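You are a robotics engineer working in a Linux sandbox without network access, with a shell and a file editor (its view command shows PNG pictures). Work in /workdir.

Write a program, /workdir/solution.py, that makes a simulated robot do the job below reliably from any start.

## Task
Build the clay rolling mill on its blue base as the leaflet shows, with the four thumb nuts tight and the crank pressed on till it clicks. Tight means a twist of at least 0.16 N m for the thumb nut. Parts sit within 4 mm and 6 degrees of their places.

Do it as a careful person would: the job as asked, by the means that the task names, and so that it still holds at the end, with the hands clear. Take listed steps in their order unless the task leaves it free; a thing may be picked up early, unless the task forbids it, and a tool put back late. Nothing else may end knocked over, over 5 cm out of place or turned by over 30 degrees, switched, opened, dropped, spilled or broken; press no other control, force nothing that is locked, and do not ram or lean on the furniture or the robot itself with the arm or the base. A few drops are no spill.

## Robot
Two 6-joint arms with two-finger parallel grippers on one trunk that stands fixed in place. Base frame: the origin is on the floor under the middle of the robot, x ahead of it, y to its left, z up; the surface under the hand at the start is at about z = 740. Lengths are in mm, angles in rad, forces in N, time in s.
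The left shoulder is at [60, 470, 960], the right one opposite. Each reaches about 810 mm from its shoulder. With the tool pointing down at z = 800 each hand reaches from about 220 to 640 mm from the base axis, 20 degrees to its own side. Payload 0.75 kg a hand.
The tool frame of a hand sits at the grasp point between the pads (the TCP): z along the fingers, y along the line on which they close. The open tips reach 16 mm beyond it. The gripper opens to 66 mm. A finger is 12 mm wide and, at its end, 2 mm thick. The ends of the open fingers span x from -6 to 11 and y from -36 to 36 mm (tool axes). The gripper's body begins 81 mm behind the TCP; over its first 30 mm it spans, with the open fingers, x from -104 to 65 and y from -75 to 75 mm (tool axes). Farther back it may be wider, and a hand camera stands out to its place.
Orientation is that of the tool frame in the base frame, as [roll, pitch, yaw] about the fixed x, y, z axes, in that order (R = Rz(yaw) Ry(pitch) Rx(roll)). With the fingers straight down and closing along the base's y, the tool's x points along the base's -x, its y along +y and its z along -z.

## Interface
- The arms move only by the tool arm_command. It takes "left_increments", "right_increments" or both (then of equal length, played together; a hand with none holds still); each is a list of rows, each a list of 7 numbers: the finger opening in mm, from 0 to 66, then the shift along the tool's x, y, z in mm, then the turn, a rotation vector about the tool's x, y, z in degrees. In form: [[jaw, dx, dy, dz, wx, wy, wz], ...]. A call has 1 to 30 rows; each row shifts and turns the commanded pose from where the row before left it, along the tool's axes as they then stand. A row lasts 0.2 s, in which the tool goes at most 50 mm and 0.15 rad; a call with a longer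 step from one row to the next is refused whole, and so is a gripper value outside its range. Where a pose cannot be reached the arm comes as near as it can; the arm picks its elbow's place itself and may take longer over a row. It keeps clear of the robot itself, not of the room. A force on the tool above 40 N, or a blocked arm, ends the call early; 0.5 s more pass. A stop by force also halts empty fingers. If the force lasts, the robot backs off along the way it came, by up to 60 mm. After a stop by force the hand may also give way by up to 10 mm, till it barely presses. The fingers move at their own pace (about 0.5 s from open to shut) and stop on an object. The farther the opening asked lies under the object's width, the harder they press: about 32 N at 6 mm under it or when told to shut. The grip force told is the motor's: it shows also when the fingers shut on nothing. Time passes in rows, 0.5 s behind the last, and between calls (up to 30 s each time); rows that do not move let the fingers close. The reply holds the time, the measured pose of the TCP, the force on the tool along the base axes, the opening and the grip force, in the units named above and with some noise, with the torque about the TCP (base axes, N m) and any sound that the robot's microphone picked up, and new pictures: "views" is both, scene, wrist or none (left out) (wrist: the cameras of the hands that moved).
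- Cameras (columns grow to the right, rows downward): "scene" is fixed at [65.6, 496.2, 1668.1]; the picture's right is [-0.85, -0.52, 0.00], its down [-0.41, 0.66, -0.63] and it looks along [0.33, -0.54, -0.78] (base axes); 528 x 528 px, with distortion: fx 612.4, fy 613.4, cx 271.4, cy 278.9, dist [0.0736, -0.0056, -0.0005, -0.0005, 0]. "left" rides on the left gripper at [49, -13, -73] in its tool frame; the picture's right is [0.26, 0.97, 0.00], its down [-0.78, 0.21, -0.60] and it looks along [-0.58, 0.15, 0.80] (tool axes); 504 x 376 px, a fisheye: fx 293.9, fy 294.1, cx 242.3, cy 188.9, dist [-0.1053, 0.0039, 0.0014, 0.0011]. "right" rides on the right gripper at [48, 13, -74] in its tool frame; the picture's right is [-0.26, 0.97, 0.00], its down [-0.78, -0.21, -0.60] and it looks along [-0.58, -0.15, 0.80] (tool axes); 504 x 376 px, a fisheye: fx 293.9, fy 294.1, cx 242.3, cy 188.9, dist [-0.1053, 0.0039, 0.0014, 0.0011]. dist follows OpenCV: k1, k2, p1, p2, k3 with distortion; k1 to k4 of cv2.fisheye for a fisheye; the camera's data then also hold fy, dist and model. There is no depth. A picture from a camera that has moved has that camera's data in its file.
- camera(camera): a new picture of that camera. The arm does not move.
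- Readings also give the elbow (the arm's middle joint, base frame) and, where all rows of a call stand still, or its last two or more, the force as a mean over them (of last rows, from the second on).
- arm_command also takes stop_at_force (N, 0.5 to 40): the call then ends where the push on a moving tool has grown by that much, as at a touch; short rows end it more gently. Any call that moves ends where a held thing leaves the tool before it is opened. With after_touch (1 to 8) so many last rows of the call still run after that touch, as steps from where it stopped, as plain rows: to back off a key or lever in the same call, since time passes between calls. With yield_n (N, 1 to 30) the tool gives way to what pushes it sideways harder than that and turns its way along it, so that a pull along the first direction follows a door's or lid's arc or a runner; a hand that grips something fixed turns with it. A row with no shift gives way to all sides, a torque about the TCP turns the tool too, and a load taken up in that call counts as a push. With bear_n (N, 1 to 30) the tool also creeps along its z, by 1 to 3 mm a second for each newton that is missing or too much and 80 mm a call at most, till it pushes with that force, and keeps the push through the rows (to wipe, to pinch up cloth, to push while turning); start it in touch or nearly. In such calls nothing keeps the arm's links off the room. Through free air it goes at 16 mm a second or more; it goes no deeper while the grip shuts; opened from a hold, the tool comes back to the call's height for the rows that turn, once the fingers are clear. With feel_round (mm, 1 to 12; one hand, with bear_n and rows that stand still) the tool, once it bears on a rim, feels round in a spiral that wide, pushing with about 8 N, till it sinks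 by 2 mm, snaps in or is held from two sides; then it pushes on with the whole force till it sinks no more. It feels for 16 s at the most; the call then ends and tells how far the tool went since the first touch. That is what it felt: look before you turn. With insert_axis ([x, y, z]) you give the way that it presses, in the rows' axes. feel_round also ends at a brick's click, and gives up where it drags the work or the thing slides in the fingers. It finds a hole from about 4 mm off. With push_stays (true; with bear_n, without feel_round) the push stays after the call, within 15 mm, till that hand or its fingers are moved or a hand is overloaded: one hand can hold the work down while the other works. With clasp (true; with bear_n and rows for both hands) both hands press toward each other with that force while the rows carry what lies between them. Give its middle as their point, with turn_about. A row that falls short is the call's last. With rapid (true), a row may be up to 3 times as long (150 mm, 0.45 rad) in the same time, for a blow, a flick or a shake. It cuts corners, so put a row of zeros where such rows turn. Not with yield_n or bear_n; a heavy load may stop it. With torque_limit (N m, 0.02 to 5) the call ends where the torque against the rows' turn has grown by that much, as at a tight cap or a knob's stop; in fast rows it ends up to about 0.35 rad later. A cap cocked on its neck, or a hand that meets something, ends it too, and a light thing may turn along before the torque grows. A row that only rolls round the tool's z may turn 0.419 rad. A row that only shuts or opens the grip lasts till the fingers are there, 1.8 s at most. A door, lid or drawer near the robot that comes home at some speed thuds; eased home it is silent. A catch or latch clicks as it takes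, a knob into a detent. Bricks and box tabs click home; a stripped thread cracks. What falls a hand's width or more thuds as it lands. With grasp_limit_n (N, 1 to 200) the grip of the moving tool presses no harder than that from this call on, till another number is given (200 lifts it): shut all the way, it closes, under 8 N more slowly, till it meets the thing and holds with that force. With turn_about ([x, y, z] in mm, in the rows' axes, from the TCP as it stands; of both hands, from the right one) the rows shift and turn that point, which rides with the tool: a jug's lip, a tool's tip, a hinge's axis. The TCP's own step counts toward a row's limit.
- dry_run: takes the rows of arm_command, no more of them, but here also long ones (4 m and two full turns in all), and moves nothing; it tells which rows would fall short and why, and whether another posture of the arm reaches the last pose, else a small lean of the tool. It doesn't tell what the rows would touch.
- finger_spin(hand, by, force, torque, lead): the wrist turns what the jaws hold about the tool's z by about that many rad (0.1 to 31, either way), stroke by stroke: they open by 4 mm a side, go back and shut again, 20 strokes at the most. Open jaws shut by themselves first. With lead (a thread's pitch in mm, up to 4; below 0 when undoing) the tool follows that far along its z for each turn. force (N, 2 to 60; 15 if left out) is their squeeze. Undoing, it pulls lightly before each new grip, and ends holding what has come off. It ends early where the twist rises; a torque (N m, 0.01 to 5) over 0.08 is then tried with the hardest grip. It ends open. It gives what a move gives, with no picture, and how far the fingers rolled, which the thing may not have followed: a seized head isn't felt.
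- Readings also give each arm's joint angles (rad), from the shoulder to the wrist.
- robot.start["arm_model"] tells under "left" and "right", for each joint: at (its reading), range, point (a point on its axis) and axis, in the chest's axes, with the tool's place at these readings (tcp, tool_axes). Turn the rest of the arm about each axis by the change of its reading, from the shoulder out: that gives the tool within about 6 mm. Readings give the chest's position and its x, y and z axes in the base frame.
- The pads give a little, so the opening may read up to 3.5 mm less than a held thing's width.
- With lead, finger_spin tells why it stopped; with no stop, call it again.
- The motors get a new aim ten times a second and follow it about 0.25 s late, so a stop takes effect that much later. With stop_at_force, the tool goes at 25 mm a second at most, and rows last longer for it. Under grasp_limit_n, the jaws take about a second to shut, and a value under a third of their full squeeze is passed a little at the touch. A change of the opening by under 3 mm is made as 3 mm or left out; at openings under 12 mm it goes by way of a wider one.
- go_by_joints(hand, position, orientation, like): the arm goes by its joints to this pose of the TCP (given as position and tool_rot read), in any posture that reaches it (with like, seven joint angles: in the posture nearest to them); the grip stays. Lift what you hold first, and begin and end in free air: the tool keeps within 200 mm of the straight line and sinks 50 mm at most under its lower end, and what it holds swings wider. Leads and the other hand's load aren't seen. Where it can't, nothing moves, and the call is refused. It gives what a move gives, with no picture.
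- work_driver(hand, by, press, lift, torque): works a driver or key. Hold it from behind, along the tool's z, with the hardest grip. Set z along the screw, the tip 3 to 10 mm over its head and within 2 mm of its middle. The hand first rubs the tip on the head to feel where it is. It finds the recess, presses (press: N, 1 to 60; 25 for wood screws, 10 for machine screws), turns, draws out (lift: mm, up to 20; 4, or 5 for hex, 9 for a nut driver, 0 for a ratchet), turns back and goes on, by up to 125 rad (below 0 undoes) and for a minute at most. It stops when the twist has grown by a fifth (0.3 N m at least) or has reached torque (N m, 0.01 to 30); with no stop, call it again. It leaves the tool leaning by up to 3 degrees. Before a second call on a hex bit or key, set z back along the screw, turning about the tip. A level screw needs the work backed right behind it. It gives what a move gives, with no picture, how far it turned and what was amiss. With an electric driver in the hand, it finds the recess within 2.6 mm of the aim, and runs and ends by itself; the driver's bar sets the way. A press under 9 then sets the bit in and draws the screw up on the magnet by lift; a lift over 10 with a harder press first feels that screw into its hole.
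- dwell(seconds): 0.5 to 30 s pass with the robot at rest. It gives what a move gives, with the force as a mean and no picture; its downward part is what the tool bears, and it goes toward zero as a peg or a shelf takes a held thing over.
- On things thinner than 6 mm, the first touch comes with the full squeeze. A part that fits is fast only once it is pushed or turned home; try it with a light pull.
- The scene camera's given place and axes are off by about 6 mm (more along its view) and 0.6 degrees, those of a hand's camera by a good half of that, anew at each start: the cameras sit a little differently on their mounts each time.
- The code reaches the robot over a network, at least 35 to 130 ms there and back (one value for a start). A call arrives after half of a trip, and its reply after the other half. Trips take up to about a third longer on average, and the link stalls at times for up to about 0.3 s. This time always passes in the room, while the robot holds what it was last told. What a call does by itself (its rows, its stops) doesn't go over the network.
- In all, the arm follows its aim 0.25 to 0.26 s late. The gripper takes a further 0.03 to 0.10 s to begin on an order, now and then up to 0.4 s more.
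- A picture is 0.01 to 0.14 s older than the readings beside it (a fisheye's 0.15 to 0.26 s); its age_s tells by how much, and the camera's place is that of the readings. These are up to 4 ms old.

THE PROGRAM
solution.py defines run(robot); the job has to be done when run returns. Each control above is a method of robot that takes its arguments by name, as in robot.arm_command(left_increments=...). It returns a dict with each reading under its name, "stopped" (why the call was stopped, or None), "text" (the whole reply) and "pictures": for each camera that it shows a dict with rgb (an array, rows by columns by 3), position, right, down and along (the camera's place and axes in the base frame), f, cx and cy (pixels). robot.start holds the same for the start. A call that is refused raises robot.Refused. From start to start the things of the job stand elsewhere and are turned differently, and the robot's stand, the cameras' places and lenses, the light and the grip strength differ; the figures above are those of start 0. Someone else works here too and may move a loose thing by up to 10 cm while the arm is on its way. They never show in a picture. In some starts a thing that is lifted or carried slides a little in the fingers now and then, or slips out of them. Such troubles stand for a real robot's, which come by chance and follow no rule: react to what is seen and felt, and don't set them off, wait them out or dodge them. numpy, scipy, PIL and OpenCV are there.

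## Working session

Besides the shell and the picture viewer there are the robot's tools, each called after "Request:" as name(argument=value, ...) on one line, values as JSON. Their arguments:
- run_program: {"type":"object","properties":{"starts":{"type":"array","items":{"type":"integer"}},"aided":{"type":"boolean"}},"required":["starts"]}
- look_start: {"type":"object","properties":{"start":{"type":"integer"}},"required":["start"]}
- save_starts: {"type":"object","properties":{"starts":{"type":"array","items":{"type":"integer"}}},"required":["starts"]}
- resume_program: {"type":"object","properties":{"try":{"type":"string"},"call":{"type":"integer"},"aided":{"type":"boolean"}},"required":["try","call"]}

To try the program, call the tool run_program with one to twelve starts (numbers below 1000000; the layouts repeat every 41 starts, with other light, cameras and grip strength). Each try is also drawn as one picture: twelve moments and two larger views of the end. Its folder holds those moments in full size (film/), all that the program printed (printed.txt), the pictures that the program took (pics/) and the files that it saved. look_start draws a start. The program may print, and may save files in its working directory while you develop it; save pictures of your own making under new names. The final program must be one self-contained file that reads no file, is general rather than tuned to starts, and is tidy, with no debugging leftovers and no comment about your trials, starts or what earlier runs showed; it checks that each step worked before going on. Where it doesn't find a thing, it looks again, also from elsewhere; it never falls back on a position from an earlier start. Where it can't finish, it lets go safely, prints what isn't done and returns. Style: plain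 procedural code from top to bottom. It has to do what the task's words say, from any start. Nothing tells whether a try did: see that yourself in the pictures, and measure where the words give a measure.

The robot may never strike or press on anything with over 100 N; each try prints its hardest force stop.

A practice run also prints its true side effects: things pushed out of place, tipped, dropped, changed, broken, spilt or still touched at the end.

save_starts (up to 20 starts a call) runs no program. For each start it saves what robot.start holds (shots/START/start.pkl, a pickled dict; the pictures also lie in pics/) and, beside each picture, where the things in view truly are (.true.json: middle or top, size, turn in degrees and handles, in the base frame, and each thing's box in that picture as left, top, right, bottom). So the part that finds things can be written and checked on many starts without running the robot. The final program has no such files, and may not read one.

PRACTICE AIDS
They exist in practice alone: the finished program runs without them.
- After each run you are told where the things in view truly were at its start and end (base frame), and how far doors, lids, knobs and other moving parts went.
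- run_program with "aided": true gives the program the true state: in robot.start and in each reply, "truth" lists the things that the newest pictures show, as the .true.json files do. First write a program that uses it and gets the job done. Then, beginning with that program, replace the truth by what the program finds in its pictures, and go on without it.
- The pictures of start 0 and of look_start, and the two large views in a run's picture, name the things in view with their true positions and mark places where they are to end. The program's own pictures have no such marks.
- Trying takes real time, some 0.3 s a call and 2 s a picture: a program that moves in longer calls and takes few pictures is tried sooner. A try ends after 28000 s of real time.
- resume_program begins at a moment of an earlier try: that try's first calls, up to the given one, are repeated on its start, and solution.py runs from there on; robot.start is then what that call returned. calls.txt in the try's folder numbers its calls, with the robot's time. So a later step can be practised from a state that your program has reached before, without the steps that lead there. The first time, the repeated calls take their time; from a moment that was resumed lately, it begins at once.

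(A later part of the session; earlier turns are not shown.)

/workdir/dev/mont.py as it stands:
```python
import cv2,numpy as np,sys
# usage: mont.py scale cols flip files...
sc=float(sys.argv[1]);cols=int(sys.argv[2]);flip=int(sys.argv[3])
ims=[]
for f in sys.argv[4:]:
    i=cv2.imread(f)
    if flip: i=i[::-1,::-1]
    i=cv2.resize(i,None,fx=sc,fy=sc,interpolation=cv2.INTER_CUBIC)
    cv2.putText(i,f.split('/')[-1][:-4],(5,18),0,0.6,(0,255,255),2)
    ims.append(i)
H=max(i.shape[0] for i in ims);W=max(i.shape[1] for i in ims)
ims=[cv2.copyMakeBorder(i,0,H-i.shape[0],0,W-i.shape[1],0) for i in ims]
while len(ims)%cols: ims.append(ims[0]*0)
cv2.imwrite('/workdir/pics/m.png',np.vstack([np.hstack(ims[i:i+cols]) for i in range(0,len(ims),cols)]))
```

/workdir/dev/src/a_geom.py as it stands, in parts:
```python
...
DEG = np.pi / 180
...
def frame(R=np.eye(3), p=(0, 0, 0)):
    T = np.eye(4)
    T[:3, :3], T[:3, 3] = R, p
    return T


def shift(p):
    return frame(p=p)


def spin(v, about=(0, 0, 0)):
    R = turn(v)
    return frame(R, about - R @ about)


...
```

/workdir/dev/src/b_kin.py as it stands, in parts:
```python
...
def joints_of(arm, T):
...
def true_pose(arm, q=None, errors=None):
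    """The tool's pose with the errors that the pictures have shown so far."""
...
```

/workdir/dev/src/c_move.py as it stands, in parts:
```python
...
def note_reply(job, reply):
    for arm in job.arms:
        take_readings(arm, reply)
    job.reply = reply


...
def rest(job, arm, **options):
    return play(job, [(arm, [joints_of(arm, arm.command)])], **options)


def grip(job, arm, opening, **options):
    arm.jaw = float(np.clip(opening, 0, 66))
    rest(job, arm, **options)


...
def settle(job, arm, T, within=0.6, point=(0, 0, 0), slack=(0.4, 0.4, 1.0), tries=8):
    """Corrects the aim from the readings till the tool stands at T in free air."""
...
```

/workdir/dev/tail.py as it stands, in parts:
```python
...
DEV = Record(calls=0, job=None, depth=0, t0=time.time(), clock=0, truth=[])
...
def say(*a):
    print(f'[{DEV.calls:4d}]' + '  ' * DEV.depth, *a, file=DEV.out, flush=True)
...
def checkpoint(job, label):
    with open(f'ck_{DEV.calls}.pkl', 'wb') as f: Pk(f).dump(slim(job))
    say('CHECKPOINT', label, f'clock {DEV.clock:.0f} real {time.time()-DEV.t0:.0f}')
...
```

```bash
cd /workdir && cat dev/src/h_hands.py dev/src/i_task.py dev/tail.py dev/mk.sh; python3 dev/mont.py 1 3 0 runs/018_start3/n0.png runs/018_start3/n1.png runs/018_start3/n2.png runs/018_start3/n3.png runs/018_start3/n4.png
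```

```text
# ---------------------------------------------------------------- looking, taking and setting down

# Where the left hand looks from at first: place, bearing and lean. The right hand does the same, mirrored.
SURVEY = [((300, 70, 965), -15, 0), ((390, 120, 965), -50, 5), ((400, 210, 960), 0, -10), ((270, 220, 945), 10, -10),
          ((260, 420, 945), 0, -10), ((420, 420, 950), 0, -10), ((520, 320, 960), -25, -10), ((450, 150, 965), -100, 10),
          ((330, 120, 930), 40, 10)]
PARKED = ((230, 400, 1000), 0, 0)


def sided(arm, p, yaw, lean):
    return pointing(np.multiply(p, (1, arm.side, 1)), arm.side * yaw, lean)


def swing(job, arm, T):
    """Moves by the joints to a pose high over the table."""
    follow(job, arm, np.linspace(arm.joints, joints_of(arm, T), 8)[1:])


def look(job, arm):
    rest(job, arm, views="wrist")
    view = study(job, arm, job.reply["pictures"][arm.name])
    map_table(job, arm, view)
    return view


def park(job, arm):
    if apart(arm.read, sided(arm, *PARKED))[0] > 60:
        follow(job, arm, path_to(job, arm, sided(arm, *PARKED)))


def travel(job, arm, T, alone=True):
    """Brings the tool to T over the top of everything, with the other hand out of the way."""
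    for other in job.arms:
        if alone and other is not arm:
            park(job, other)
    for _ in range(3):
        if follow(job, arm, path_to(job, arm, T), 35 if arm.held is None else 25):
            return
    raise Trouble(f"the {arm.name} arm is held up")


def survey(job):
    """Looks over the whole table with both hands' cameras."""
    replies = []
    swing(job, job.arms[1], sided(job.arms[1], *PARKED))
    for arm in job.arms:
        for pose in SURVEY:
            swing(job, arm, sided(arm, *pose))
            rest(job, arm, views="wrist")
            replies.append((arm, job.reply))
        swing(job, arm, sided(arm, *PARKED))
    study_all(job, replies)
    note_reply(job, job.reply)
    if not of_kind(job, BASE):
        raise Trouble("the base is not in sight")
    job.base = of_kind(job, BASE)[0]
    if abs(heading(job.base.pose)) > np.pi / 2:
        put_on_table(job, job.base, job.base.pose @ spin(Z * np.pi), 2, 1)
    rollers = of_kind(job, IDLER)[:1] + of_kind(job, DRIVER)[:1]
    if len(rollers) == 2:
        middle = np.mean([spot(t) for t in rollers], 0)
        add_thing(job, REST, frame(upright(rollers[0])[:3, :3], [*middle[:2], TABLE]), 0, 0)
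    find_bounds(job)


def just_seen(job, thing):
    return known(job, thing) and thing.seen_at == job.looks


def near_width(arm, width):
    return -4.5 < arm.gap - width < 2.5


def take(job, thing, way):
    """Takes a thing from the table. Tells whether it is in the hand."""
    arm, planned = way.arm, place_of(thing)
    arm.jaw = way.jaw
    for back in (65, 25):
        T = backed(place_of(thing) @ way.tool, back)
        if back > 25:
            travel(job, arm, T)
        else:
            glide(job, arm, T)
        look(job, arm)
        if not just_seen(job, thing) or apart(planned, place_of(thing))[0] > 8:
            return False
    T = place_of(thing) @ way.tool
    settle(job, arm, backed(T, 25), 1.2)
    if not (glide(job, arm, T, 8) and settle(job, arm, T, 1.0, slack=(0.5, 0.5, 0.6), tries=4)):
        glide(job, arm, backed(T, 65))
        return False
    off = to_step(inverse(true_pose(arm)) @ T) * [1, 0, 1, 0, 1, 0]
    grip(job, arm, 0)
    if not near_width(arm, way.hold.width):
        grip(job, arm, way.jaw)
        glide(job, arm, backed(T, 65))
        return False
    thing.carrier, thing.pose, arm.held, arm.width = arm, from_step(off) @ way.held, thing, way.hold.width
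    loosen_in_hand(job, arm, 1.5, 2, afresh=True)
    glide(job, arm, within_reach(arm, shift(Z * 30) @ T), 8)
    return check_hand(job, arm)


def loosen_in_hand(job, arm, mm, degrees, afresh=False):
    """A held thing is centred by the pads, but may slide along them and swivel between them."""
    loosen(job, arm.held, (mm, 0.25 * afresh, mm), (0.6 * afresh, degrees, 0.8 * afresh), afresh, true_pose(arm))


def check_hand(job, arm):
    """Takes a look, and finds anew how the thing sits in the fingers. Tells whether it is still there."""
    thing = arm.held
    loosen_in_hand(job, arm, 0.4, 0.7)
    look(job, arm)
    if not near_width(arm, arm.width):
        arm.held = None
        forget(job, thing)
        return False
    return True


def let_go(job, arm, opening, back=45):
    """Opens the fingers without a jerk and draws them back."""
    thing, T = arm.held, true_pose(arm)
    grip(job, arm, opening)
    arm.held = None
    put_on_table(job, thing, T @ thing.pose, 2, 2)
    glide(job, arm, backed(true_pose(arm), back), 10)


def lower(job, arm, T, pace=6.0, extra=0.0):
    """Feeds the tool down to T, or `extra` farther if it can. Tells how far above T it has come to rest."""
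    glide(job, arm, shift(-Z * extra) @ T, pace)
    for _ in range(2):
        short = true_pose(arm)[2, 3] - T[2, 3]
        if short > 1:
            nudge(job, arm, correction(arm, shift(Z * max(0, short - 5)) @ T, np.zeros(3), (0.5, 0.5, 0.5))[0])
    return true_pose(arm)[2, 3] - T[2, 3]


def set_down(job, arm, goal):
    """Stands the held thing on the table."""
    thing = arm.held
    way = way_to_put(job, arm, alike_goals(thing.kind, goal), inverse(thing.pose), arm.width + 6, obstacles(job), grace=2.5)
    goal = way.goal if way.cost < np.inf else goal
    travel(job, arm, within_reach(arm, shift(Z * 20) @ goal @ inverse(thing.pose)))
    if not check_hand(job, arm):
        return
    T = goal @ inverse(thing.pose)
    settle(job, arm, shift(Z * 12) @ T, 2, tries=3)
    lower(job, arm, T, extra=1.5)
    let_go(job, arm, arm.width + 10)
    put_on_table(job, thing, frame(goal[:3, :3], [*spot(thing)[:2], goal[2, 3]]), 2, 3)
    look(job, arm)


def move_part(job, way):
    way.thing.moves += 1
    if take(job, way.thing, way.take):
        set_down(job, way.take.arm, way.goal)


# ---------------------------------------------------------------- the job

def both_to(job, poses, pace=6.0):
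    """Moves both tools at once, in step, on straight lines."""
    count = int(max(apart(arm.aim, T)[0] for arm, T in zip(job.arms, poses)) / pace) + 1
    moves = []
    for arm, T in zip(job.arms, poses):
        path = [joints_for(arm, between(arm.aim, T, (k + 1) / count)) for k in range(count)]
        moves.append((arm, aims_along(arm, path)))
        arm.aim = T
    return play(job, moves)


def draw_base(job, route):
    """Takes the base by its two near studs and slides it along the route."""
    holds = [stud_hold(job, arm, route) for arm in job.arms]
    if any(hold is None for hold in holds):
        raise Trouble("the hands cannot get at the base's studs")
    for arm, hold in zip(job.arms, holds):
        arm.jaw = 26.0
        travel(job, arm, backed(place_of(job.base) @ hold, 75), alone=arm is job.arms[0])
        look(job, arm)
        if not just_seen(job, job.base) or apart(route[0], place_of(job.base))[0] > 15:
            return
        glide(job, arm, backed(place_of(job.base) @ hold, 40))
        settle(job, arm, backed(place_of(job.base) @ hold, 40), 1.5)
        glide(job, arm, place_of(job.base) @ hold, 8)
        settle(job, arm, place_of(job.base) @ hold, 1.0)
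    for arm in job.arms:
        grip(job, arm, 0)
        arm.aim = true_pose(arm)
    if all(near_width(arm, 8) for arm in job.arms):
        aimed = here = upright(job.base)
        holds = [inverse(here) @ true_pose(arm) for arm in job.arms]
        for goal in route[1:]:
            for _ in range(9):
                miss = goal[:3, 3] - here[:3, 3]
                if norm(miss) < 4 and abs(heading(here)) < 1.5 * DEG or apart(aimed, here)[0] > 45:
                    break
                aimed = shift(miss * min(1, 45 / norm(miss))) @ aimed @ spin(-0.6 * Z * heading(here))
                ended = both_to(job, [aimed @ hold for hold in holds])
                left, right = (true_pose(arm)[:3, 3] for arm in job.arms)
                across = [holds[0][:3, 3] - holds[1][:3, 3], left - right]
                R = turn(Z * np.diff([np.arctan2(v[1], v[0]) for v in across])[0])
                middle = (left + right - R @ (holds[0][:3, 3] + holds[1][:3, 3])) / 2
                here = frame(R, [*middle[:2], TABLE])
                if not ended:
                    aimed = here
                    for arm in job.arms:
                        arm.aim = true_pose(arm)
        both_to(job, [true_pose(arm) for arm in job.arms])
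        put_on_table(job, job.base, here, 5, 3)
    for arm in job.arms:
        grip(job, arm, 26)
    for arm in job.arms:
        glide(job, arm, backed(true_pose(arm), 75))
        look(job, arm)
    for arm in job.arms:
        park(job, arm)


def bring_base_near(job):
    """Clears a lane and draws the base to where both hands can work on it upright."""
    for _ in range(3):
        route = route_for_base(job)
        if awkwardness(job, upright(job.base)) < awkwardness(job, route[-1]) + 1.5:
            return
        for _ in range(14):
            way = next_clearing(job, route)
            if way is None:
                break
            move_part(job, way)
        draw_base(job, route)


def fit_part(job, arm, seat):
    """Brings the held part to its seat and leaves it there."""
    thing = arm.held
    way = way_to_fit(job, arm, seat, place_of(job.base), inverse(thing.pose), arm.width, obstacles(job), 2.5)
    if way.cost == np.inf:
        raise Trouble("no way to fit")
    goal = inverse(place_of(job.base)) @ way.goal
    out = -Y if seat.kind is CRANK else Z

    def tool_at(distance_out):
        return place_of(job.base) @ shift(out * distance_out) @ goal @ inverse(thing.pose)

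    travel(job, arm, tool_at(seat.entry + 22))
    if not check_hand(job, arm):
        return
    for attempt in range(5):
        glide(job, arm, tool_at(seat.entry + 5), 8)
        settle(job, arm, tool_at(seat.entry + 5), 1.0, thing.pose[:3, 3])
        if not check_hand(job, arm):
            return
        settle(job, arm, tool_at(seat.entry + 4), 0.4, thing.pose[:3, 3])
        depth = max(way.drop, seat.entry - 14) if seat.kind is not NUT else 9
        if lower(job, arm, tool_at(depth), 3) < 3.5:
            break
    else:
        raise Trouble(f"the {seat.kind.name} does not go in")
    while depth > way.drop and seat.kind is not NUT:
        depth = max(way.drop, depth - 30)
        lower(job, arm, tool_at(depth), 8)
    if seat.kind in (NUT, CRANK):
        raise Trouble("experiment")
    let_go(job, arm, arm.width + 5, 25)
    seat_part(job, seat, thing, goal)
    glide(job, arm, shift(Z * 30) @ true_pose(arm))
    look(job, arm)


def seat_part(job, seat, thing, goal):
    seat.part, thing.carrier, thing.pose = thing, job.base, goal
    loosen(job, thing, 0.7, 0.7, afresh=True)


def fill_seat(job, seat):
    for _ in range(8):
        if seat.part is not None:
            return
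        thing = next((part for own, part in pairs(job) if own is seat), None)
        if thing is None:
            raise Trouble(f"no {seat.kind.name} is in sight")
        site, cloud = place_of(job.base), obstacles(job, thing)
        fitting = fitting_holds(job, seat, site, cloud)
        way = direct_way(job, seat.kind, place_of(thing), fitting, cloud)
        if way.cost == np.inf:
            way = next_move(job, thing, fitting, mill_cloud(job, site, seat), GRID[:0])
            if way.cost == np.inf:
                raise Trouble(f"no hand gets hold of the {seat.kind.name}")
            move_part(job, way)
        elif take(job, thing, way):
            fit_part(job, way.arm, seat)
    raise Trouble(f"the {seat.kind.name} could not be fitted")


def begin(robot):
    arms = [make_arm(robot.start, name) for name in ("left", "right")]
    for arm in arms:
        arm.mount = find_mount(arm, robot.start["pictures"][arm.name])
    return Record(robot=robot, arms=arms, seats=make_seats(), things=[], base=None, count=0, looks=0, leaflet=(720, 0),
                  watched=np.zeros(len(GRID)), bare=np.zeros(len(GRID)))


def run(robot):
    job = begin(robot)
    try:
        survey(job)
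        bring_base_near(job)
        for seat in job.seats:
            fill_seat(job, seat)
    except Trouble as trouble:
        print("Not finished:", trouble)


# ================================================================ DEV ONLY
import pickle, sys, time, os, traceback, functools
np.set_printoptions(suppress=True, linewidth=200, precision=1)
DEV = Record(calls=0, job=None, depth=0, t0=time.time(), clock=0, truth=[])
ALLKINDS = {k.name: k for k in KINDS + [REST]}
NAMES = {'rolling mill base': BASE, 'bearing block': BEARING, 'spacer block': SPACER, 'cap block': CAP, 'idle roller': IDLER, 'drive roller': DRIVER, 'feed board': BOARD, 'thumb nut': NUT, 'hand crank': CRANK, 'roller rest': REST}
def say(*a):
    print(f'[{DEV.calls:4d}]' + '  ' * DEV.depth, *a, file=DEV.out, flush=True)
class Spy:
    def __init__(s, robot): s.r = robot; s.start = robot.start
    def __getattr__(s, n):
        f = getattr(s.r, n)
        def g(**kw):
            DEV.calls += 1
            r = f(**kw); DEV.clock = r.get('clock', DEV.clock)
            if r.get('truth'): DEV.truth = r['truth']['things'] if isinstance(r['truth'], dict) else r['truth']
            extra = [l for l in r['text'].split('\n') if l.strip() and not l.startswith(('clock', 'left_', 'right_', 'chest', 'It is shown', 'picture', 'Picture'))]
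            if r.get('stopped') or n != 'arm_command' or 'sound' in r['text'] or 'heard' in r['text']: say('!!', n, 'stopped:', r.get('stopped'), '|', ' / '.join(extra)[:500])
            DEV.trace.append((DEV.calls, n, {k: v for k, v in kw.items() if 'incr' not in k}, {k: v for k, v in r.items() if k not in ('pictures', 'truth')}))
            return r
        return g
class Pk(pickle.Pickler):
    def persistent_id(s, o):
        if isinstance(o, Spy): return 'robot'
        if isinstance(o, Record) and ALLKINDS.get(getattr(o, 'name', None)) is o: return o.name
class Up(pickle.Unpickler):
    def persistent_load(s, i): return DEV.robot if i == 'robot' else ALLKINDS[i]
def slim(job):
    j = Record(**vars(job)); j.reply = {k: v for k, v in job.reply.items() if k != 'pictures'}; return j
def checkpoint(job, label):
    with open(f'ck_{DEV.calls}.pkl', 'wb') as f: Pk(f).dump(slim(job))
    say('CHECKPOINT', label, f'clock {DEV.clock:.0f} real {time.time()-DEV.t0:.0f}')
def brief(v):
    if isinstance(v, Record):
        if hasattr(v, 'joints'): return v.name
        if hasattr(v, 'carrier'): return f'{v.kind.name}#{v.number}@{spot(v).round()}'
        if hasattr(v, 'entry'): return f'seat:{v.kind.name}{v.pose[:3,3]}'
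        if hasattr(v, 'hold'): return f'way({v.arm.name} c{v.cost:.1f} lean{v.hold.lean} at{v.hold.tool[:3,3]} jaw{v.jaw})'
        if hasattr(v, 'take'): return f'move({brief(v.thing)} c{v.cost:.1f} to {v.goal[:3,3].round()})'
        return ''
    if isinstance(v, np.ndarray): return str(v[:3, 3] if v.shape == (4, 4) else v if v.size < 8 else '')
    if isinstance(v, list): return '[' + ' '.join(map(brief, v[:3])) + ']'
    return f'{v:.1f}' if isinstance(v, float) else str(v)
def traced(name, ck=False, after=None, quiet=False):
    f = globals().get(name)
    if f is None: return
    def g(job, *a, **kw):
        if ck and hasattr(job, 'reply') and not (name == 'fill_seat' and a[0].part is not None): checkpoint(job, name)
        if not quiet: say(name, *map(brief, a))
        DEV.depth += 1
        try: r = f(job, *a, **kw)
        finally: DEV.depth -= 1
        if after: after(r, job, *a, **kw)
        elif r is not None: say(name, '->', brief(r))
        return r
    globals()[name] = g
def overlay(job, view, arm, sc=1.5):
    im = cv2.resize((255 * (view.lens['rgb'][:, :, ::-1] / 255.) ** .75).astype(np.uint8), None, fx=sc, fy=sc, interpolation=cv2.INTER_CUBIC)
    cam = inverse(true_pose(arm) @ arm.mount); sc_ = [(t, cam @ place_of(t)) for t in job.things]
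    for t, C in sc_:
        if C[2, 3] < -50 or norm(C[:3, 3]) > 420: continue
        e = outline(t.kind, inverse(C)[:3, 3]); e = e[in_sight(view, t.kind, C, e[:, :3], [(o.kind, inverse(D)) for o, D in sc_ if o is not t and norm(D[:3, 3] - C[:3, 3]) < 200])]
        if len(e):
            for q in project(view.lens, apply(C, e[:, :3])): cv2.circle(im, tuple(np.round(((q + .5) * sc - .5) * 4).astype(int)), 3, (255, 0, 255) if t.seen_at == job.looks else (0, 255, 255), -1, cv2.LINE_AA, 2)
    return im[::-1, ::-1]
def after_look(view, job, arm):
    cv2.imwrite(f'v{DEV.calls:04d}.jpg', overlay(job, view, arm), [1, 85])
    near = [(t, r) for t, r in view.fits if r.range < 230 or t is job.base]
    say('look', arm.name[0], f'gap{arm.gap:.1f}', ' '.join(f'{t.kind.name[:3]}{t.number}:{r.share:.1f}/{r.support:.1f}/s{r.surprise:.1f}' for t, r in near), *([f'HELD {"" if just_seen(job, arm.held) else "UNSEEN"}', to_step(arm.held.pose)[:3]] if arm.held else []))
def after_settle(r, job, arm, T, within=0.6, point=(0, 0, 0), *a, **kw):
    m = correction(arm, T, point, (1, 1, 1))[1]; say('settle', r, m[:3], m[3:] / DEG, 'F', np.array(job.reply[arm.name + '_contact_force']))
def after_lower(r, job, arm, T, *a, **kw):
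    m = correction(arm, T, (0, 0, 0), (1, 1, 1))[1]; say('lower', T[:3, 3], 'miss', m[:3], m[3:] / DEG, 'F', np.array(job.reply[arm.name + '_contact_force']))
def after_grip(r, job, arm, *a, **kw): say('grip', arm.name[0], a[0], 'gap', arm.gap, 'force', job.reply[arm.name + '_finger_force'])
_study = study
def study(job, arm, picture):
    if job.base is not None:
        with open(f's{DEV.calls:04d}.pkl', 'wb') as f: Pk(f).dump((slim(job), arm.name, picture, DEV.truth))
    return _study(job, arm, picture)
_forget = forget
def forget(job, thing):
    if job.base is not None and thing.seen: say('FORGET', brief(thing))
    _forget(job, thing)
def dev_wrap():
    for n in ('bring_base_near', 'move_part', 'draw_base', 'fill_seat', 'fit_part', 'tighten', 'press_crank'): traced(n, True)
    for n in ('take', 'set_down', 'let_go', 'both_to', 'search', 'finish', 'stand_up'): traced(n)
    traced('look', after=after_look, quiet=True); traced('settle', after=after_settle, quiet=True); traced('lower', after=after_lower, quiet=True); traced('grip', after=after_grip, quiet=True)
_run, _begin, _survey = run, begin, survey
def run(robot):
    global begin, survey
    DEV.out = open('out.txt', 'w'); DEV.robot = Spy(robot); DEV.trace = []; dev_wrap()
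    try:
        if RESUME:
            job = Up(open(f'/workdir/runs/{RESUME[0]}/ck_{RESUME[1]}.pkl', 'rb')).load(); DEV.calls = RESUME[1]
            if 'left_position' in robot.start: note_reply(job, robot.start)
            begin, survey = (lambda r: job), (lambda j: None)
            if 'experiment' in globals(): return experiment(job)
        _run(DEV.robot)
    except Exception:
        say(traceback.format_exc()); print('CRASH', traceback.format_exc()[-600:])
    finally:
        say('END', f'clock {DEV.clock:.0f} real {time.time()-DEV.t0:.0f}'); pickle.dump(DEV.trace, open('trace.pkl', 'wb'))
#!/bin/bash
# mk.sh [try call [experiment.py]]
cd /workdir/dev; cat src/[a-y]*.py tail.py > ../solution.py
if [ -n "$1" ]; then echo "RESUME=('$1',$2)" >> ../solution.py; else echo "RESUME=None" >> ../solution.py; fi
if [ -n "$3" ]; then cat $3 >> ../solution.py; fi
python3 -m py_compile ../solution.py
```

View /workdir/pics/m.png

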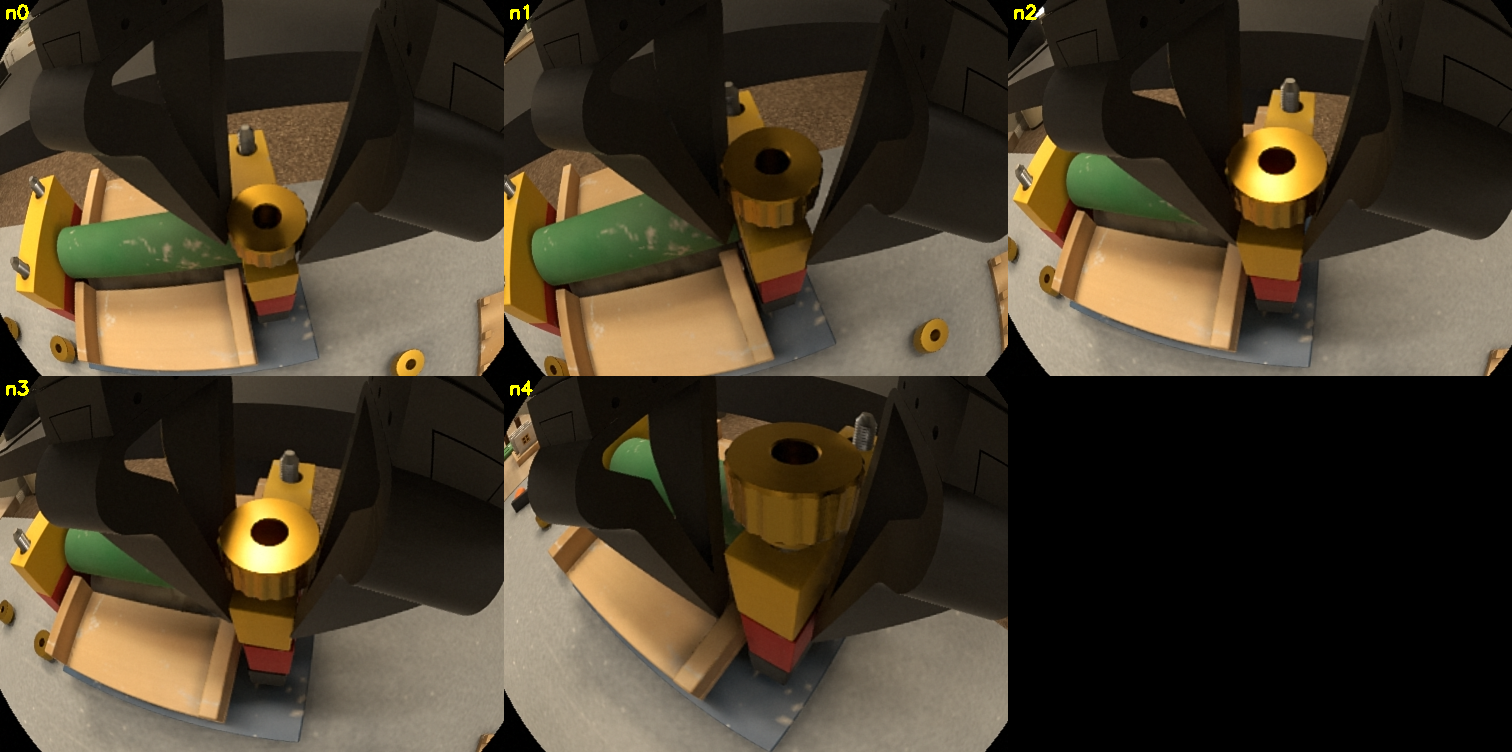

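```bash
cd /workdir && ls runs/018_start3 runs/018_start3/film | head -80; cat runs/018_start3/calls.txt | tail -22 | cut -c1-220
```

```text
runs/018_start3:
calls.txt
ck_447.pkl
ck_455.pkl
film
film.png
n0.png
n1.png
n2.png
n3.png
n4.png
out.txt
pics
printed.txt
s0449.pkl
s0451.pkl
solution.py
trace.pkl
v0449.jpg
v0451.jpg

runs/018_start3/film:
00_585s.png
01_617s.png
02_617s.png
03_650s.png
04_734s.png
05_734s.png
06_806s.png
07_806s.png
08_857s.png
09_919s.png
10_919s.png
11_920s.png
445 655.3 s arm_command
446 657.1 s arm_command
447 657.9 s arm_command
448 661.3 s arm_command
449 662.1 s arm_command
450 664.2 s arm_command
451 664.9 s arm_command
452 666.1 s arm_command
453 666.8 s arm_command
454 667.6 s arm_command
455 669.2 s arm_command
456 669.3 s dry_run
457 734.0 s finger_spin
458 735.0 s arm_command
459 806.0 s finger_spin
460 806.7 s arm_command
461 836.4 s finger_spin
462 837.2 s arm_command
463 857.1 s finger_spin
464 858.1 s arm_command
465 919.2 s finger_spin
466 920.0 s arm_command
```

```bash
cd /workdir
cat > dev/x2.py <<'E'
def roll(job, arm, angle, step=0.4, **options):
    count=int(abs(angle)/step)+1
    arm.command=arm.command@spin(Z*angle)
    note_reply(job,job.robot.arm_command(**{arm.name+'_increments':[[arm.jaw,0,0,0,0,0,float(angle/count/DEG)]]*count},**options))
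    if job.reply['stopped']: arm.command=arm.read
    return not job.reply['stopped']
def experiment(job):
    arm=job.arms[0];job.robot=DEV.robot
    def st(l):
        say(l,'t',DEV.clock,'read',arm.read[:3,3],'cmd',arm.command[:3,3],'q6',round(arm.joints[5]/DEG,1),round(joints_of(arm,arm.command)[5]/DEG,1),'gap',arm.gap,'nut',[(t['centre'],t['yaw']) for t in DEV.truth if 'nut' in t['name'] and t['centre'][2]>800], 'F',job.reply['left_contact_force'],job.reply['left_torque'],job.reply.get('left_mean torque'))
    st('start')
    T=true_pose(arm)
    for k in range(9):
        ok=roll(job,arm,2.8-joints_of(arm,arm.command)[5],torque_limit=0.12);st('rolled')
        if not ok: break
        grip(job,arm,36);st('open')
        roll(job,arm,-5.6);st('back')
        T=shift(-Z*1.1)@T
        settle(job,arm,frame(true_pose(arm)[:3,:3],T[:3,3]),0.8,tries=3)
        grip(job,arm,0);st('shut')
    checkpoint(job,'snug')
    rest(job,arm,views='wrist');st('rest');cv2.imwrite(f'n0.png',job.reply['pictures']['left']['rgb'][::-1,::-1,::-1])
    for k in range(16):
        ok=roll(job,arm,0.05,0.03);st('step')
        if arm.joints[5]>2.9: break
E
dev/mk.sh 018_start3 455 x2.py
```

```text
(no output)
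```

Request:
resume_program(try="018_start3", call=455, aided=true)

```text
start 3: the program ran to its end; ended at 769 s after 66 calls; force stops 0; side effects: sr nut1 is still touched; picture: runs/019_start3/film.png
truly, at the start (base frame, mm): bearing block middle [343.0, 196.0, 755.0], turned 79.0 degrees; bearing block middle [502.0, -350.0, 755.0], turned -118.0 degrees; spacer block middle [343.0, 381.0, 758.0], turned 32.0 degrees; spacer block middle [315.0, -320.0, 758.0], turned -13.0 degrees; cap block middle [595.0, 278.0, 755.0], turned -174.0 degrees; cap block middle [613.0, -50.0, 755.0], turned -168.0 degrees; idle roller middle [447.0, 323.0, 762.0], turned 168.0 degrees; drive roller middle [513.0, 298.0, 762.0], turned 167.0 degrees; feed board middle [508.0, -138.0, 775.0], turned -62.0 degrees; feed board middle [543.0, -276.0, 775.0], turned 0.0 degrees; thumb nut middle [310.0, -31.0, 749.0], turned -45.0 degrees; thumb nut middle [342.0, 281.0, 749.0], turned -83.0 degrees; thumb nut middle [396.0, -181.0, 749.0], turned 81.0 degrees; thumb nut middle [400.0, -82.0, 749.0], turned 127.0 degrees; hand crank middle [399.0, -293.0, 751.0], turned -24.0 degrees; rolling mill base middle [470.0, 50.0, 803.0], turned -90.0 degrees
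truly, at the end (base frame, mm): bearing block middle [334.0, 108.0, 771.0], turned 91.0 degrees; bearing block middle [337.0, -25.0, 771.0], turned 91.0 degrees; spacer block middle [334.0, 109.0, 804.0], turned 91.0 degrees; spacer block middle [338.0, -25.0, 804.0], turned -89.0 degrees; cap block middle [334.0, 108.0, 838.0], turned 91.0 degrees; cap block middle [338.0, -24.0, 838.0], turned 92.0 degrees; idle roller middle [336.0, 41.0, 785.0], turned -179.0 degrees; drive roller middle [337.0, 33.0, 822.0], turned -178.0 degrees; feed board middle [380.0, 43.0, 782.0], turned -88.0 degrees; feed board middle [290.0, 40.0, 782.0], turned 92.0 degrees; thumb nut middle [438.0, 198.0, 749.0], turned -5.0 degrees; thumb nut middle [360.0, 109.0, 862.0], turned -110.0 degrees; thumb nut middle [396.0, -181.0, 749.0], turned 81.0 degrees; thumb nut middle [400.0, -82.0, 749.0], turned 127.0 degrees; hand crank middle [399.0, -293.0, 751.0], turned -24.0 degrees; rolling mill base middle [335.0, 42.0, 803.0], turned -88.0 degrees
```

```bash
cd /workdir && cat runs/019_start3/out.txt | cut -c1-260
```

```text
[ 455] start t 0 read [361.1 110.3 879.6] cmd [360.7 112.3 872.8] q6 -2.6 -2.6 gap 24.5 nut [] F [1.6, -3.9, 4.4] [0.43, 0.23, 0.05] None
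[ 456] rolled t 671.4 read [361.5 110.3 878.8] cmd [360.7 112.3 872.8] q6 160.1 160.4 gap 24.5 nut [([361.0, 108.0, 869.0], 109.0)] F [-1.2, 1.3, 5.2] [0.18, 0.29, -0.01] None
[ 457] grip l 36 gap 36.4 force 0.1
[ 457] open t 672.8 read [361.5 110.7 878.9] cmd [360.7 112.3 872.8] q6 160.5 160.4 gap 36.4 nut [([361.0, 108.0, 869.0], 109.0)] F [-6.1, 6.5, -1.7] [-0.34, -0.2, 0.0] None
[ 458] back t 676.1 read [361.4 111.8 877.6] cmd [360.7 112.3 872.8] q6 -159.4 -160.4 gap 36.4 nut [([361.0, 108.0, 869.0], 109.0)] F [-1.0, 0.5, 3.9] [0.18, 0.17, -0.05] None
[ 461] settle True [0.1 0.5 1.6] [ 0.1  0.2 -0.1] F [ 3.1 -4.7  5. ]
[ 462] grip l 0 gap 24.8 force 29.3
[ 462] shut t 679.4 read [361.1 110.6 876.5] cmd [358.7 112.1 871.8] q6 -159.8 -160.0 gap 24.8 nut [([361.0, 108.0, 869.0], 110.0)] F [-0.1, 0.6, 3.0] [-0.05, 0.07, -0.01] None
[ 463] rolled t 682.7 read [361.3 110.5 875.6] cmd [358.7 112.1 871.8] q6 159.7 160.4 gap 24.8 nut [([361.0, 108.0, 868.0], 148.0)] F [3.6, -1.7, 3.1] [0.0, 0.36, 0.03] None
[ 464] grip l 36 gap 36.0 force 0.1
[ 464] open t 683.5 read [361.2 110.8 875.5] cmd [358.7 112.1 871.8] q6 160.5 160.4 gap 36.0 nut [([361.0, 108.0, 868.0], 148.0)] F [-0.5, 0.8, 1.4] [-0.34, -0.22, 0.1] None
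[ 465] back t 686.9 read [360.1 112.2 875. ] cmd [358.7 112.1 871.8] q6 -160.1 -160.4 gap 36.0 nut [([361.0, 108.0, 868.0], 148.0)] F [-0.8, 1.4, 2.1] [0.02, 0.06, -0.02] None
[ 468] settle True [0.1 0.6 0.7] [ 0.5  0.  -0. ] F [-8.4  9.2 -1.9]
[ 469] grip l 0 gap 24.8 force 28.9
[ 469] shut t 690.2 read [361.3 109.9 876.8] cmd [361.5 108.1 875.9] q6 -160.0 -160.4 gap 24.8 nut [([361.0, 108.0, 868.0], 149.0)] F [-11.7, 13.2, -0.4] [-0.4, -0.25, 0.05] None
[ 470] rolled t 696.0 read [361.5 110.  876.4] cmd [361.5 108.1 875.9] q6 160.1 160.4 gap 24.5 nut [([361.0, 108.0, 867.0], -165.0)] F [-4.2, 5.8, 0.8] [0.02, 0.01, 0.02] None
[ 471] grip l 36 gap 36.4 force 0.0
[ 471] open t 696.9 read [362.3 109.1 876.5] cmd [361.5 108.1 875.9] q6 160.5 160.4 gap 36.4 nut [([361.0, 108.0, 867.0], -165.0)] F [1.6, -1.5, 2.0] [0.27, 0.27, 0.05] None
[ 472] back t 700.3 read [361.6 109.1 876.7] cmd [361.5 108.1 875.9] q6 -159.5 -160.4 gap 36.4 nut [([361.0, 108.0, 867.0], -165.0)] F [-5.2, 5.8, 0.2] [-0.03, -0.01, 0.0] None
[ 475] settle False [ 1.1 -0.2  0.4] [-0.1 -0.2 -0.4] F [ 2.2 -2.9 -6.9]
[ 476] grip l 0 gap 24.5 force 29.1
[ 476] shut t 703.5 read [360.6 111.1 876.3] cmd [362.1 107.2 890.4] q6 -160.0 -160.0 gap 24.5 nut [([361.0, 108.0, 867.0], -165.0)] F [-0.1, 1.8, -7.1] [-0.37, -0.25, 0.13] None
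[ 477] rolled t 706.9 read [360.7 110.6 876.8] cmd [362.1 107.2 890.4] q6 159.7 160.4 gap 24.5 nut [([361.0, 108.0, 866.0], -130.0)] F [0.5, 1.0, -6.9] [-0.27, -0.05, 0.1] None
[ 478] grip l 36 gap 36.4 force 0.0
[ 478] open t 707.8 read [360.5 110.1 877.4] cmd [362.1 107.2 890.4] q6 160.4 160.4 gap 36.4 nut [([361.0, 108.0, 865.0], -131.0)] F [1.1, 1.0, -7.6] [-0.24, -0.16, 0.07] None
[ 479] back t 711.3 read [360.5 109.4 878.8] cmd [362.1 107.2 890.4] q6 -159.8 -160.4 gap 36.4 nut [([361.0, 108.0, 865.0], -131.0)] F [6.6, -8.3, -4.0] [0.32, 0.26, -0.07] None
[ 482] settle False [ 1.1 -1.2  1.1] [-0.5 -0.4 -0.3] F [-3.6  3.   2.2]
[ 483] grip l 0 gap 24.8 force 29.4
[ 483] shut t 714.5 read [360.2 111.9 873.5] cmd [358.  111.9 867.8] q6 -160.1 -160.3 gap 24.8 nut [([361.0, 109.0, 865.0], -130.0)] F [3.9, -2.9, 6.3] [0.37, 0.15, -0.04] None
[ 484] rolled t 717.8 read [359.8 111.1 872.9] cmd [358.  111.9 867.8] q6 159.9 160.4 gap 24.8 nut [([361.0, 108.0, 864.0], -92.0)] F [1.8, -0.9, 6.0] [0.0, 0.0, 0.0] None
[ 485] grip l 36 gap 36.0 force 0.1
[ 485] open t 719.2 read [359.8 111.6 873. ] cmd [358.  111.9 867.8] q6 160.4 160.4 gap 36.0 nut [([361.0, 109.0, 864.0], -92.0)] F [-5.1, 5.5, -1.4] [-0.39, -0.19, 0.02] None
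[ 486] back t 722.6 read [359.  111.  871.6] cmd [358.  111.9 867.8] q6 -159.2 -160.4 gap 36.0 nut [([361.0, 109.0, 864.0], -92.0)] F [2.0, -1.8, 2.9] [0.2, 0.2, -0.01] None
[ 488] settle True [0.4 0.5 1. ] [-0.   0.3 -0.7] F [-9.1 11.2 -0.9]
[ 489] grip l 0 gap 24.8 force 29.3
[ 489] shut t 725.0 read [361.  110.3 873.3] cmd [359.3 107.8 871.2] q6 -160.1 -160.0 gap 24.8 nut [([361.0, 109.0, 864.0], -92.0)] F [-8.6, 11.9, 0.7] [-0.34, -0.14, 0.11] None
[ 490] rolled t 728.5 read [361.1 110.6 872.8] cmd [359.3 107.8 871.2] q6 160.2 160.4 gap 24.5 nut [([361.0, 109.0, 863.0], -47.0)] F [1.0, 0.9, 3.1] [0.37, 0.28, 0.02] None
[ 491] grip l 36 gap 35.4 force 0.0
[ 491] open t 729.4 read [360.1 109.5 872.8] cmd [359.3 107.8 871.2] q6 160.6 160.4 gap 35.4 nut [([361.0, 109.0, 863.0], -47.0)] F [-1.9, 3.3, 1.3] [0.26, 0.15, 0.01] None
[ 492] back t 732.8 read [359.9 108.  872.8] cmd [359.3 107.8 871.2] q6 -159.6 -160.4 gap 35.4 nut [([361.0, 109.0, 863.0], -47.0)] F [-3.9, 4.9, 0.0] [0.12, 0.01, -0.05] None
[ 495] settle True [-0.9  0.8 -1.5] [ 0.1  0.1 -0.5] F [  9.3 -10.9  -3.1]
[ 496] grip l 0 gap 24.5 force 29.0
[ 496] shut t 736.3 read [361.1 109.2 874.8] cmd [362.3 106.5 887. ] q6 -159.9 -159.9 gap 24.5 nut [([361.0, 109.0, 863.0], -47.0)] F [-3.1, 2.5, -6.7] [-0.34, -0.33, 0.01] None
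[ 497] rolled t 742.4 read [361.8 110.2 874.9] cmd [362.3 106.5 887. ] q6 160.0 160.4 gap 24.5 nut [([361.0, 109.0, 862.0], -9.0)] F [2.2, -0.8, -2.9] [0.28, 0.36, 0.1] None
[ 498] grip l 36 gap 36.4 force 0.1
[ 498] open t 743.4 read [361.2 109.4 875.4] cmd [362.3 106.5 887. ] q6 160.2 160.4 gap 36.4 nut [([361.0, 109.0, 862.0], -9.0)] F [1.3, -2.6, -6.0] [-0.04, 0.03, 0.05] None
[ 499] back t 746.9 read [361.2 108.5 877.2] cmd [362.3 106.5 887. ] q6 -160.0 -160.4 gap 36.4 nut [([361.0, 109.0, 862.0], -9.0)] F [3.7, -3.9, -3.8] [0.06, 0.19, 0.02] None
[ 502] settle True [ 0.9 -1.   1. ] [-0.7 -0.5  0. ] F [-9.5 12.3 -0.1]
[ 503] grip l 0 gap 25.2 force 29.4
[ 503] shut t 750.1 read [360.1 111.5 871.2] cmd [359.2 110.2 867.1] q6 -160.2 -160.2 gap 25.2 nut [([360.0, 109.0, 862.0], -8.0)] F [-10.8, 13.8, -0.7] [-0.27, -0.47, -0.01] None
[ 504] !! arm_command stopped: stopped in row 5 (left hand): the torque grew by the amount asked; the commanded pose is now the measured one | left joints allow a turn about the tool's z of: [4.189, -1.92] / stopped in row 5 (left hand): the torque grew by the
[ 504] rolled t 752.4 read [360.7 110.9 871.1] cmd [360.7 110.9 871.1] q6 -62.7 -62.7 gap 24.8 nut [([360.0, 109.0, 862.0], -95.0)] F [1.6, -2.6, 1.7] [0.04, -0.05, -0.2] None
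[ 504] CHECKPOINT snug clock 752 real 74
[ 505] rest t 753.1 read [360.6 111.  871.1] cmd [360.7 110.9 871.1] q6 -63.0 -62.7 gap 24.8 nut [([360.0, 109.0, 862.0], -94.0)] F [2.6, -2.8, 1.7] [0.15, 0.01, -0.21] None
[ 506] step t 754.1 read [360.6 111.  871.2] cmd [360.7 110.9 871.1] q6 -61.8 -59.8 gap 24.5 nut [([360.0, 109.0, 862.0], -94.0)] F [-5.8, 7.5, -4.7] [-0.31, -0.26, 0.13] None
[ 507] step t 755.1 read [360.8 111.  871.2] cmd [360.7 110.9 871.1] q6 -59.0 -56.9 gap 24.5 nut [([360.0, 109.0, 862.0], -94.0)] F [0.4, -1.4, 0.4] [0.34, 0.19, 0.12] None
[ 508] step t 756.1 read [360.6 111.  871.2] cmd [360.7 110.9 871.1] q6 -56.7 -54.1 gap 24.1 nut [([360.0, 109.0, 862.0], -96.0)] F [1.6, -1.9, 0.7] [0.24, 0.36, 0.28] None
[ 509] step t 757.0 read [360.7 111.  871.2] cmd [360.7 110.9 871.1] q6 -53.9 -51.2 gap 24.1 nut [([360.0, 109.0, 862.0], -98.0)] F [1.6, -1.6, 0.2] [0.03, 0.18, 0.31] None
[ 510] step t 758.1 read [360.7 110.9 871.2] cmd [360.7 110.9 871.1] q6 -50.7 -48.3 gap 24.1 nut [([360.0, 109.0, 862.0], -100.0)] F [-1.4, 0.8, -0.6] [0.12, -0.11, 0.31] None
[ 511] step t 759.0 read [360.6 110.9 871.2] cmd [360.7 110.9 871.1] q6 -48.2 -45.5 gap 24.1 nut [([360.0, 109.0, 862.0], -102.0)] F [0.1, -0.2, 0.3] [-0.11, 0.12, 0.39] None
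[ 512] step t 760.0 read [360.5 110.8 871.2] cmd [360.7 110.9 871.1] q6 -45.6 -42.6 gap 24.5 nut [([360.0, 109.0, 862.0], -104.0)] F [0.3, -1.1, 1.0] [-0.15, -0.05, 0.43] None
[ 513] step t 761.0 read [360.4 110.8 871.2] cmd [360.7 110.9 871.1] q6 -42.9 -39.7 gap 24.5 nut [([360.0, 109.0, 862.0], -106.0)] F [-0.5, 0.8, 1.2] [-0.28, -0.18, 0.49] None
[ 514] step t 761.9 read [360.2 110.6 871.1] cmd [360.7 110.9 871.1] q6 -40.4 -36.9 gap 24.5 nut [([360.0, 109.0, 862.0], -107.0)] F [0.5, 0.4, 1.6] [-0.2, -0.11, 0.57] None
[ 515] step t 762.9 read [359.9 110.7 871.1] cmd [360.7 110.9 871.1] q6 -37.5 -34.0 gap 24.5 nut [([360.0, 109.0, 862.0], -108.0)] F [-4.2, 5.3, -1.4] [-0.17, -0.23, 0.48] None
[ 516] step t 763.8 read [359.5 110.9 871.1] cmd [360.7 110.9 871.1] q6 -34.2 -31.2 gap 24.8 nut [([360.0, 109.0, 862.0], -109.0)] F [-0.1, -2.0, 3.2] [0.13, -0.12, 0.45] None
[ 517] step t 764.8 read [359.  111.  871.1] cmd [360.7 110.9 871.1] q6 -31.3 -28.3 gap 24.8 nut [([360.0, 109.0, 862.0], -109.0)] F [-5.7, 5.2, 0.8] [0.0, -0.18, 0.41] None
[ 518] step t 765.9 read [358.3 111.1 870.8] cmd [360.7 110.9 871.1] q6 -28.6 -25.4 gap 24.8 nut [([360.0, 109.0, 862.0], -110.0)] F [-3.4, 2.4, 3.2] [-0.2, -0.3, 0.43] None
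[ 519] step t 767.0 read [358.  111.5 870.8] cmd [360.7 110.9 871.1] q6 -25.3 -22.6 gap 24.5 nut [([360.0, 109.0, 862.0], -110.0)] F [-0.5, -0.6, 7.7] [-0.21, -0.19, 0.31] None
[ 520] step t 767.9 read [357.7 112.1 870.7] cmd [360.7 110.9 871.1] q6 -22.4 -19.7 gap 24.5 nut [([360.0, 109.0, 862.0], -110.0)] F [-0.6, -0.6, 7.7] [-0.15, -0.21, 0.39] None
[ 521] step t 768.9 read [357.3 112.5 870.7] cmd [360.7 110.9 871.1] q6 -19.7 -16.8 gap 24.1 nut [([360.0, 109.0, 862.0], -110.0)] F [-6.3, 4.8, 3.9] [-0.24, -0.22, 0.4] None
[ 521] END clock 769 real 96
```

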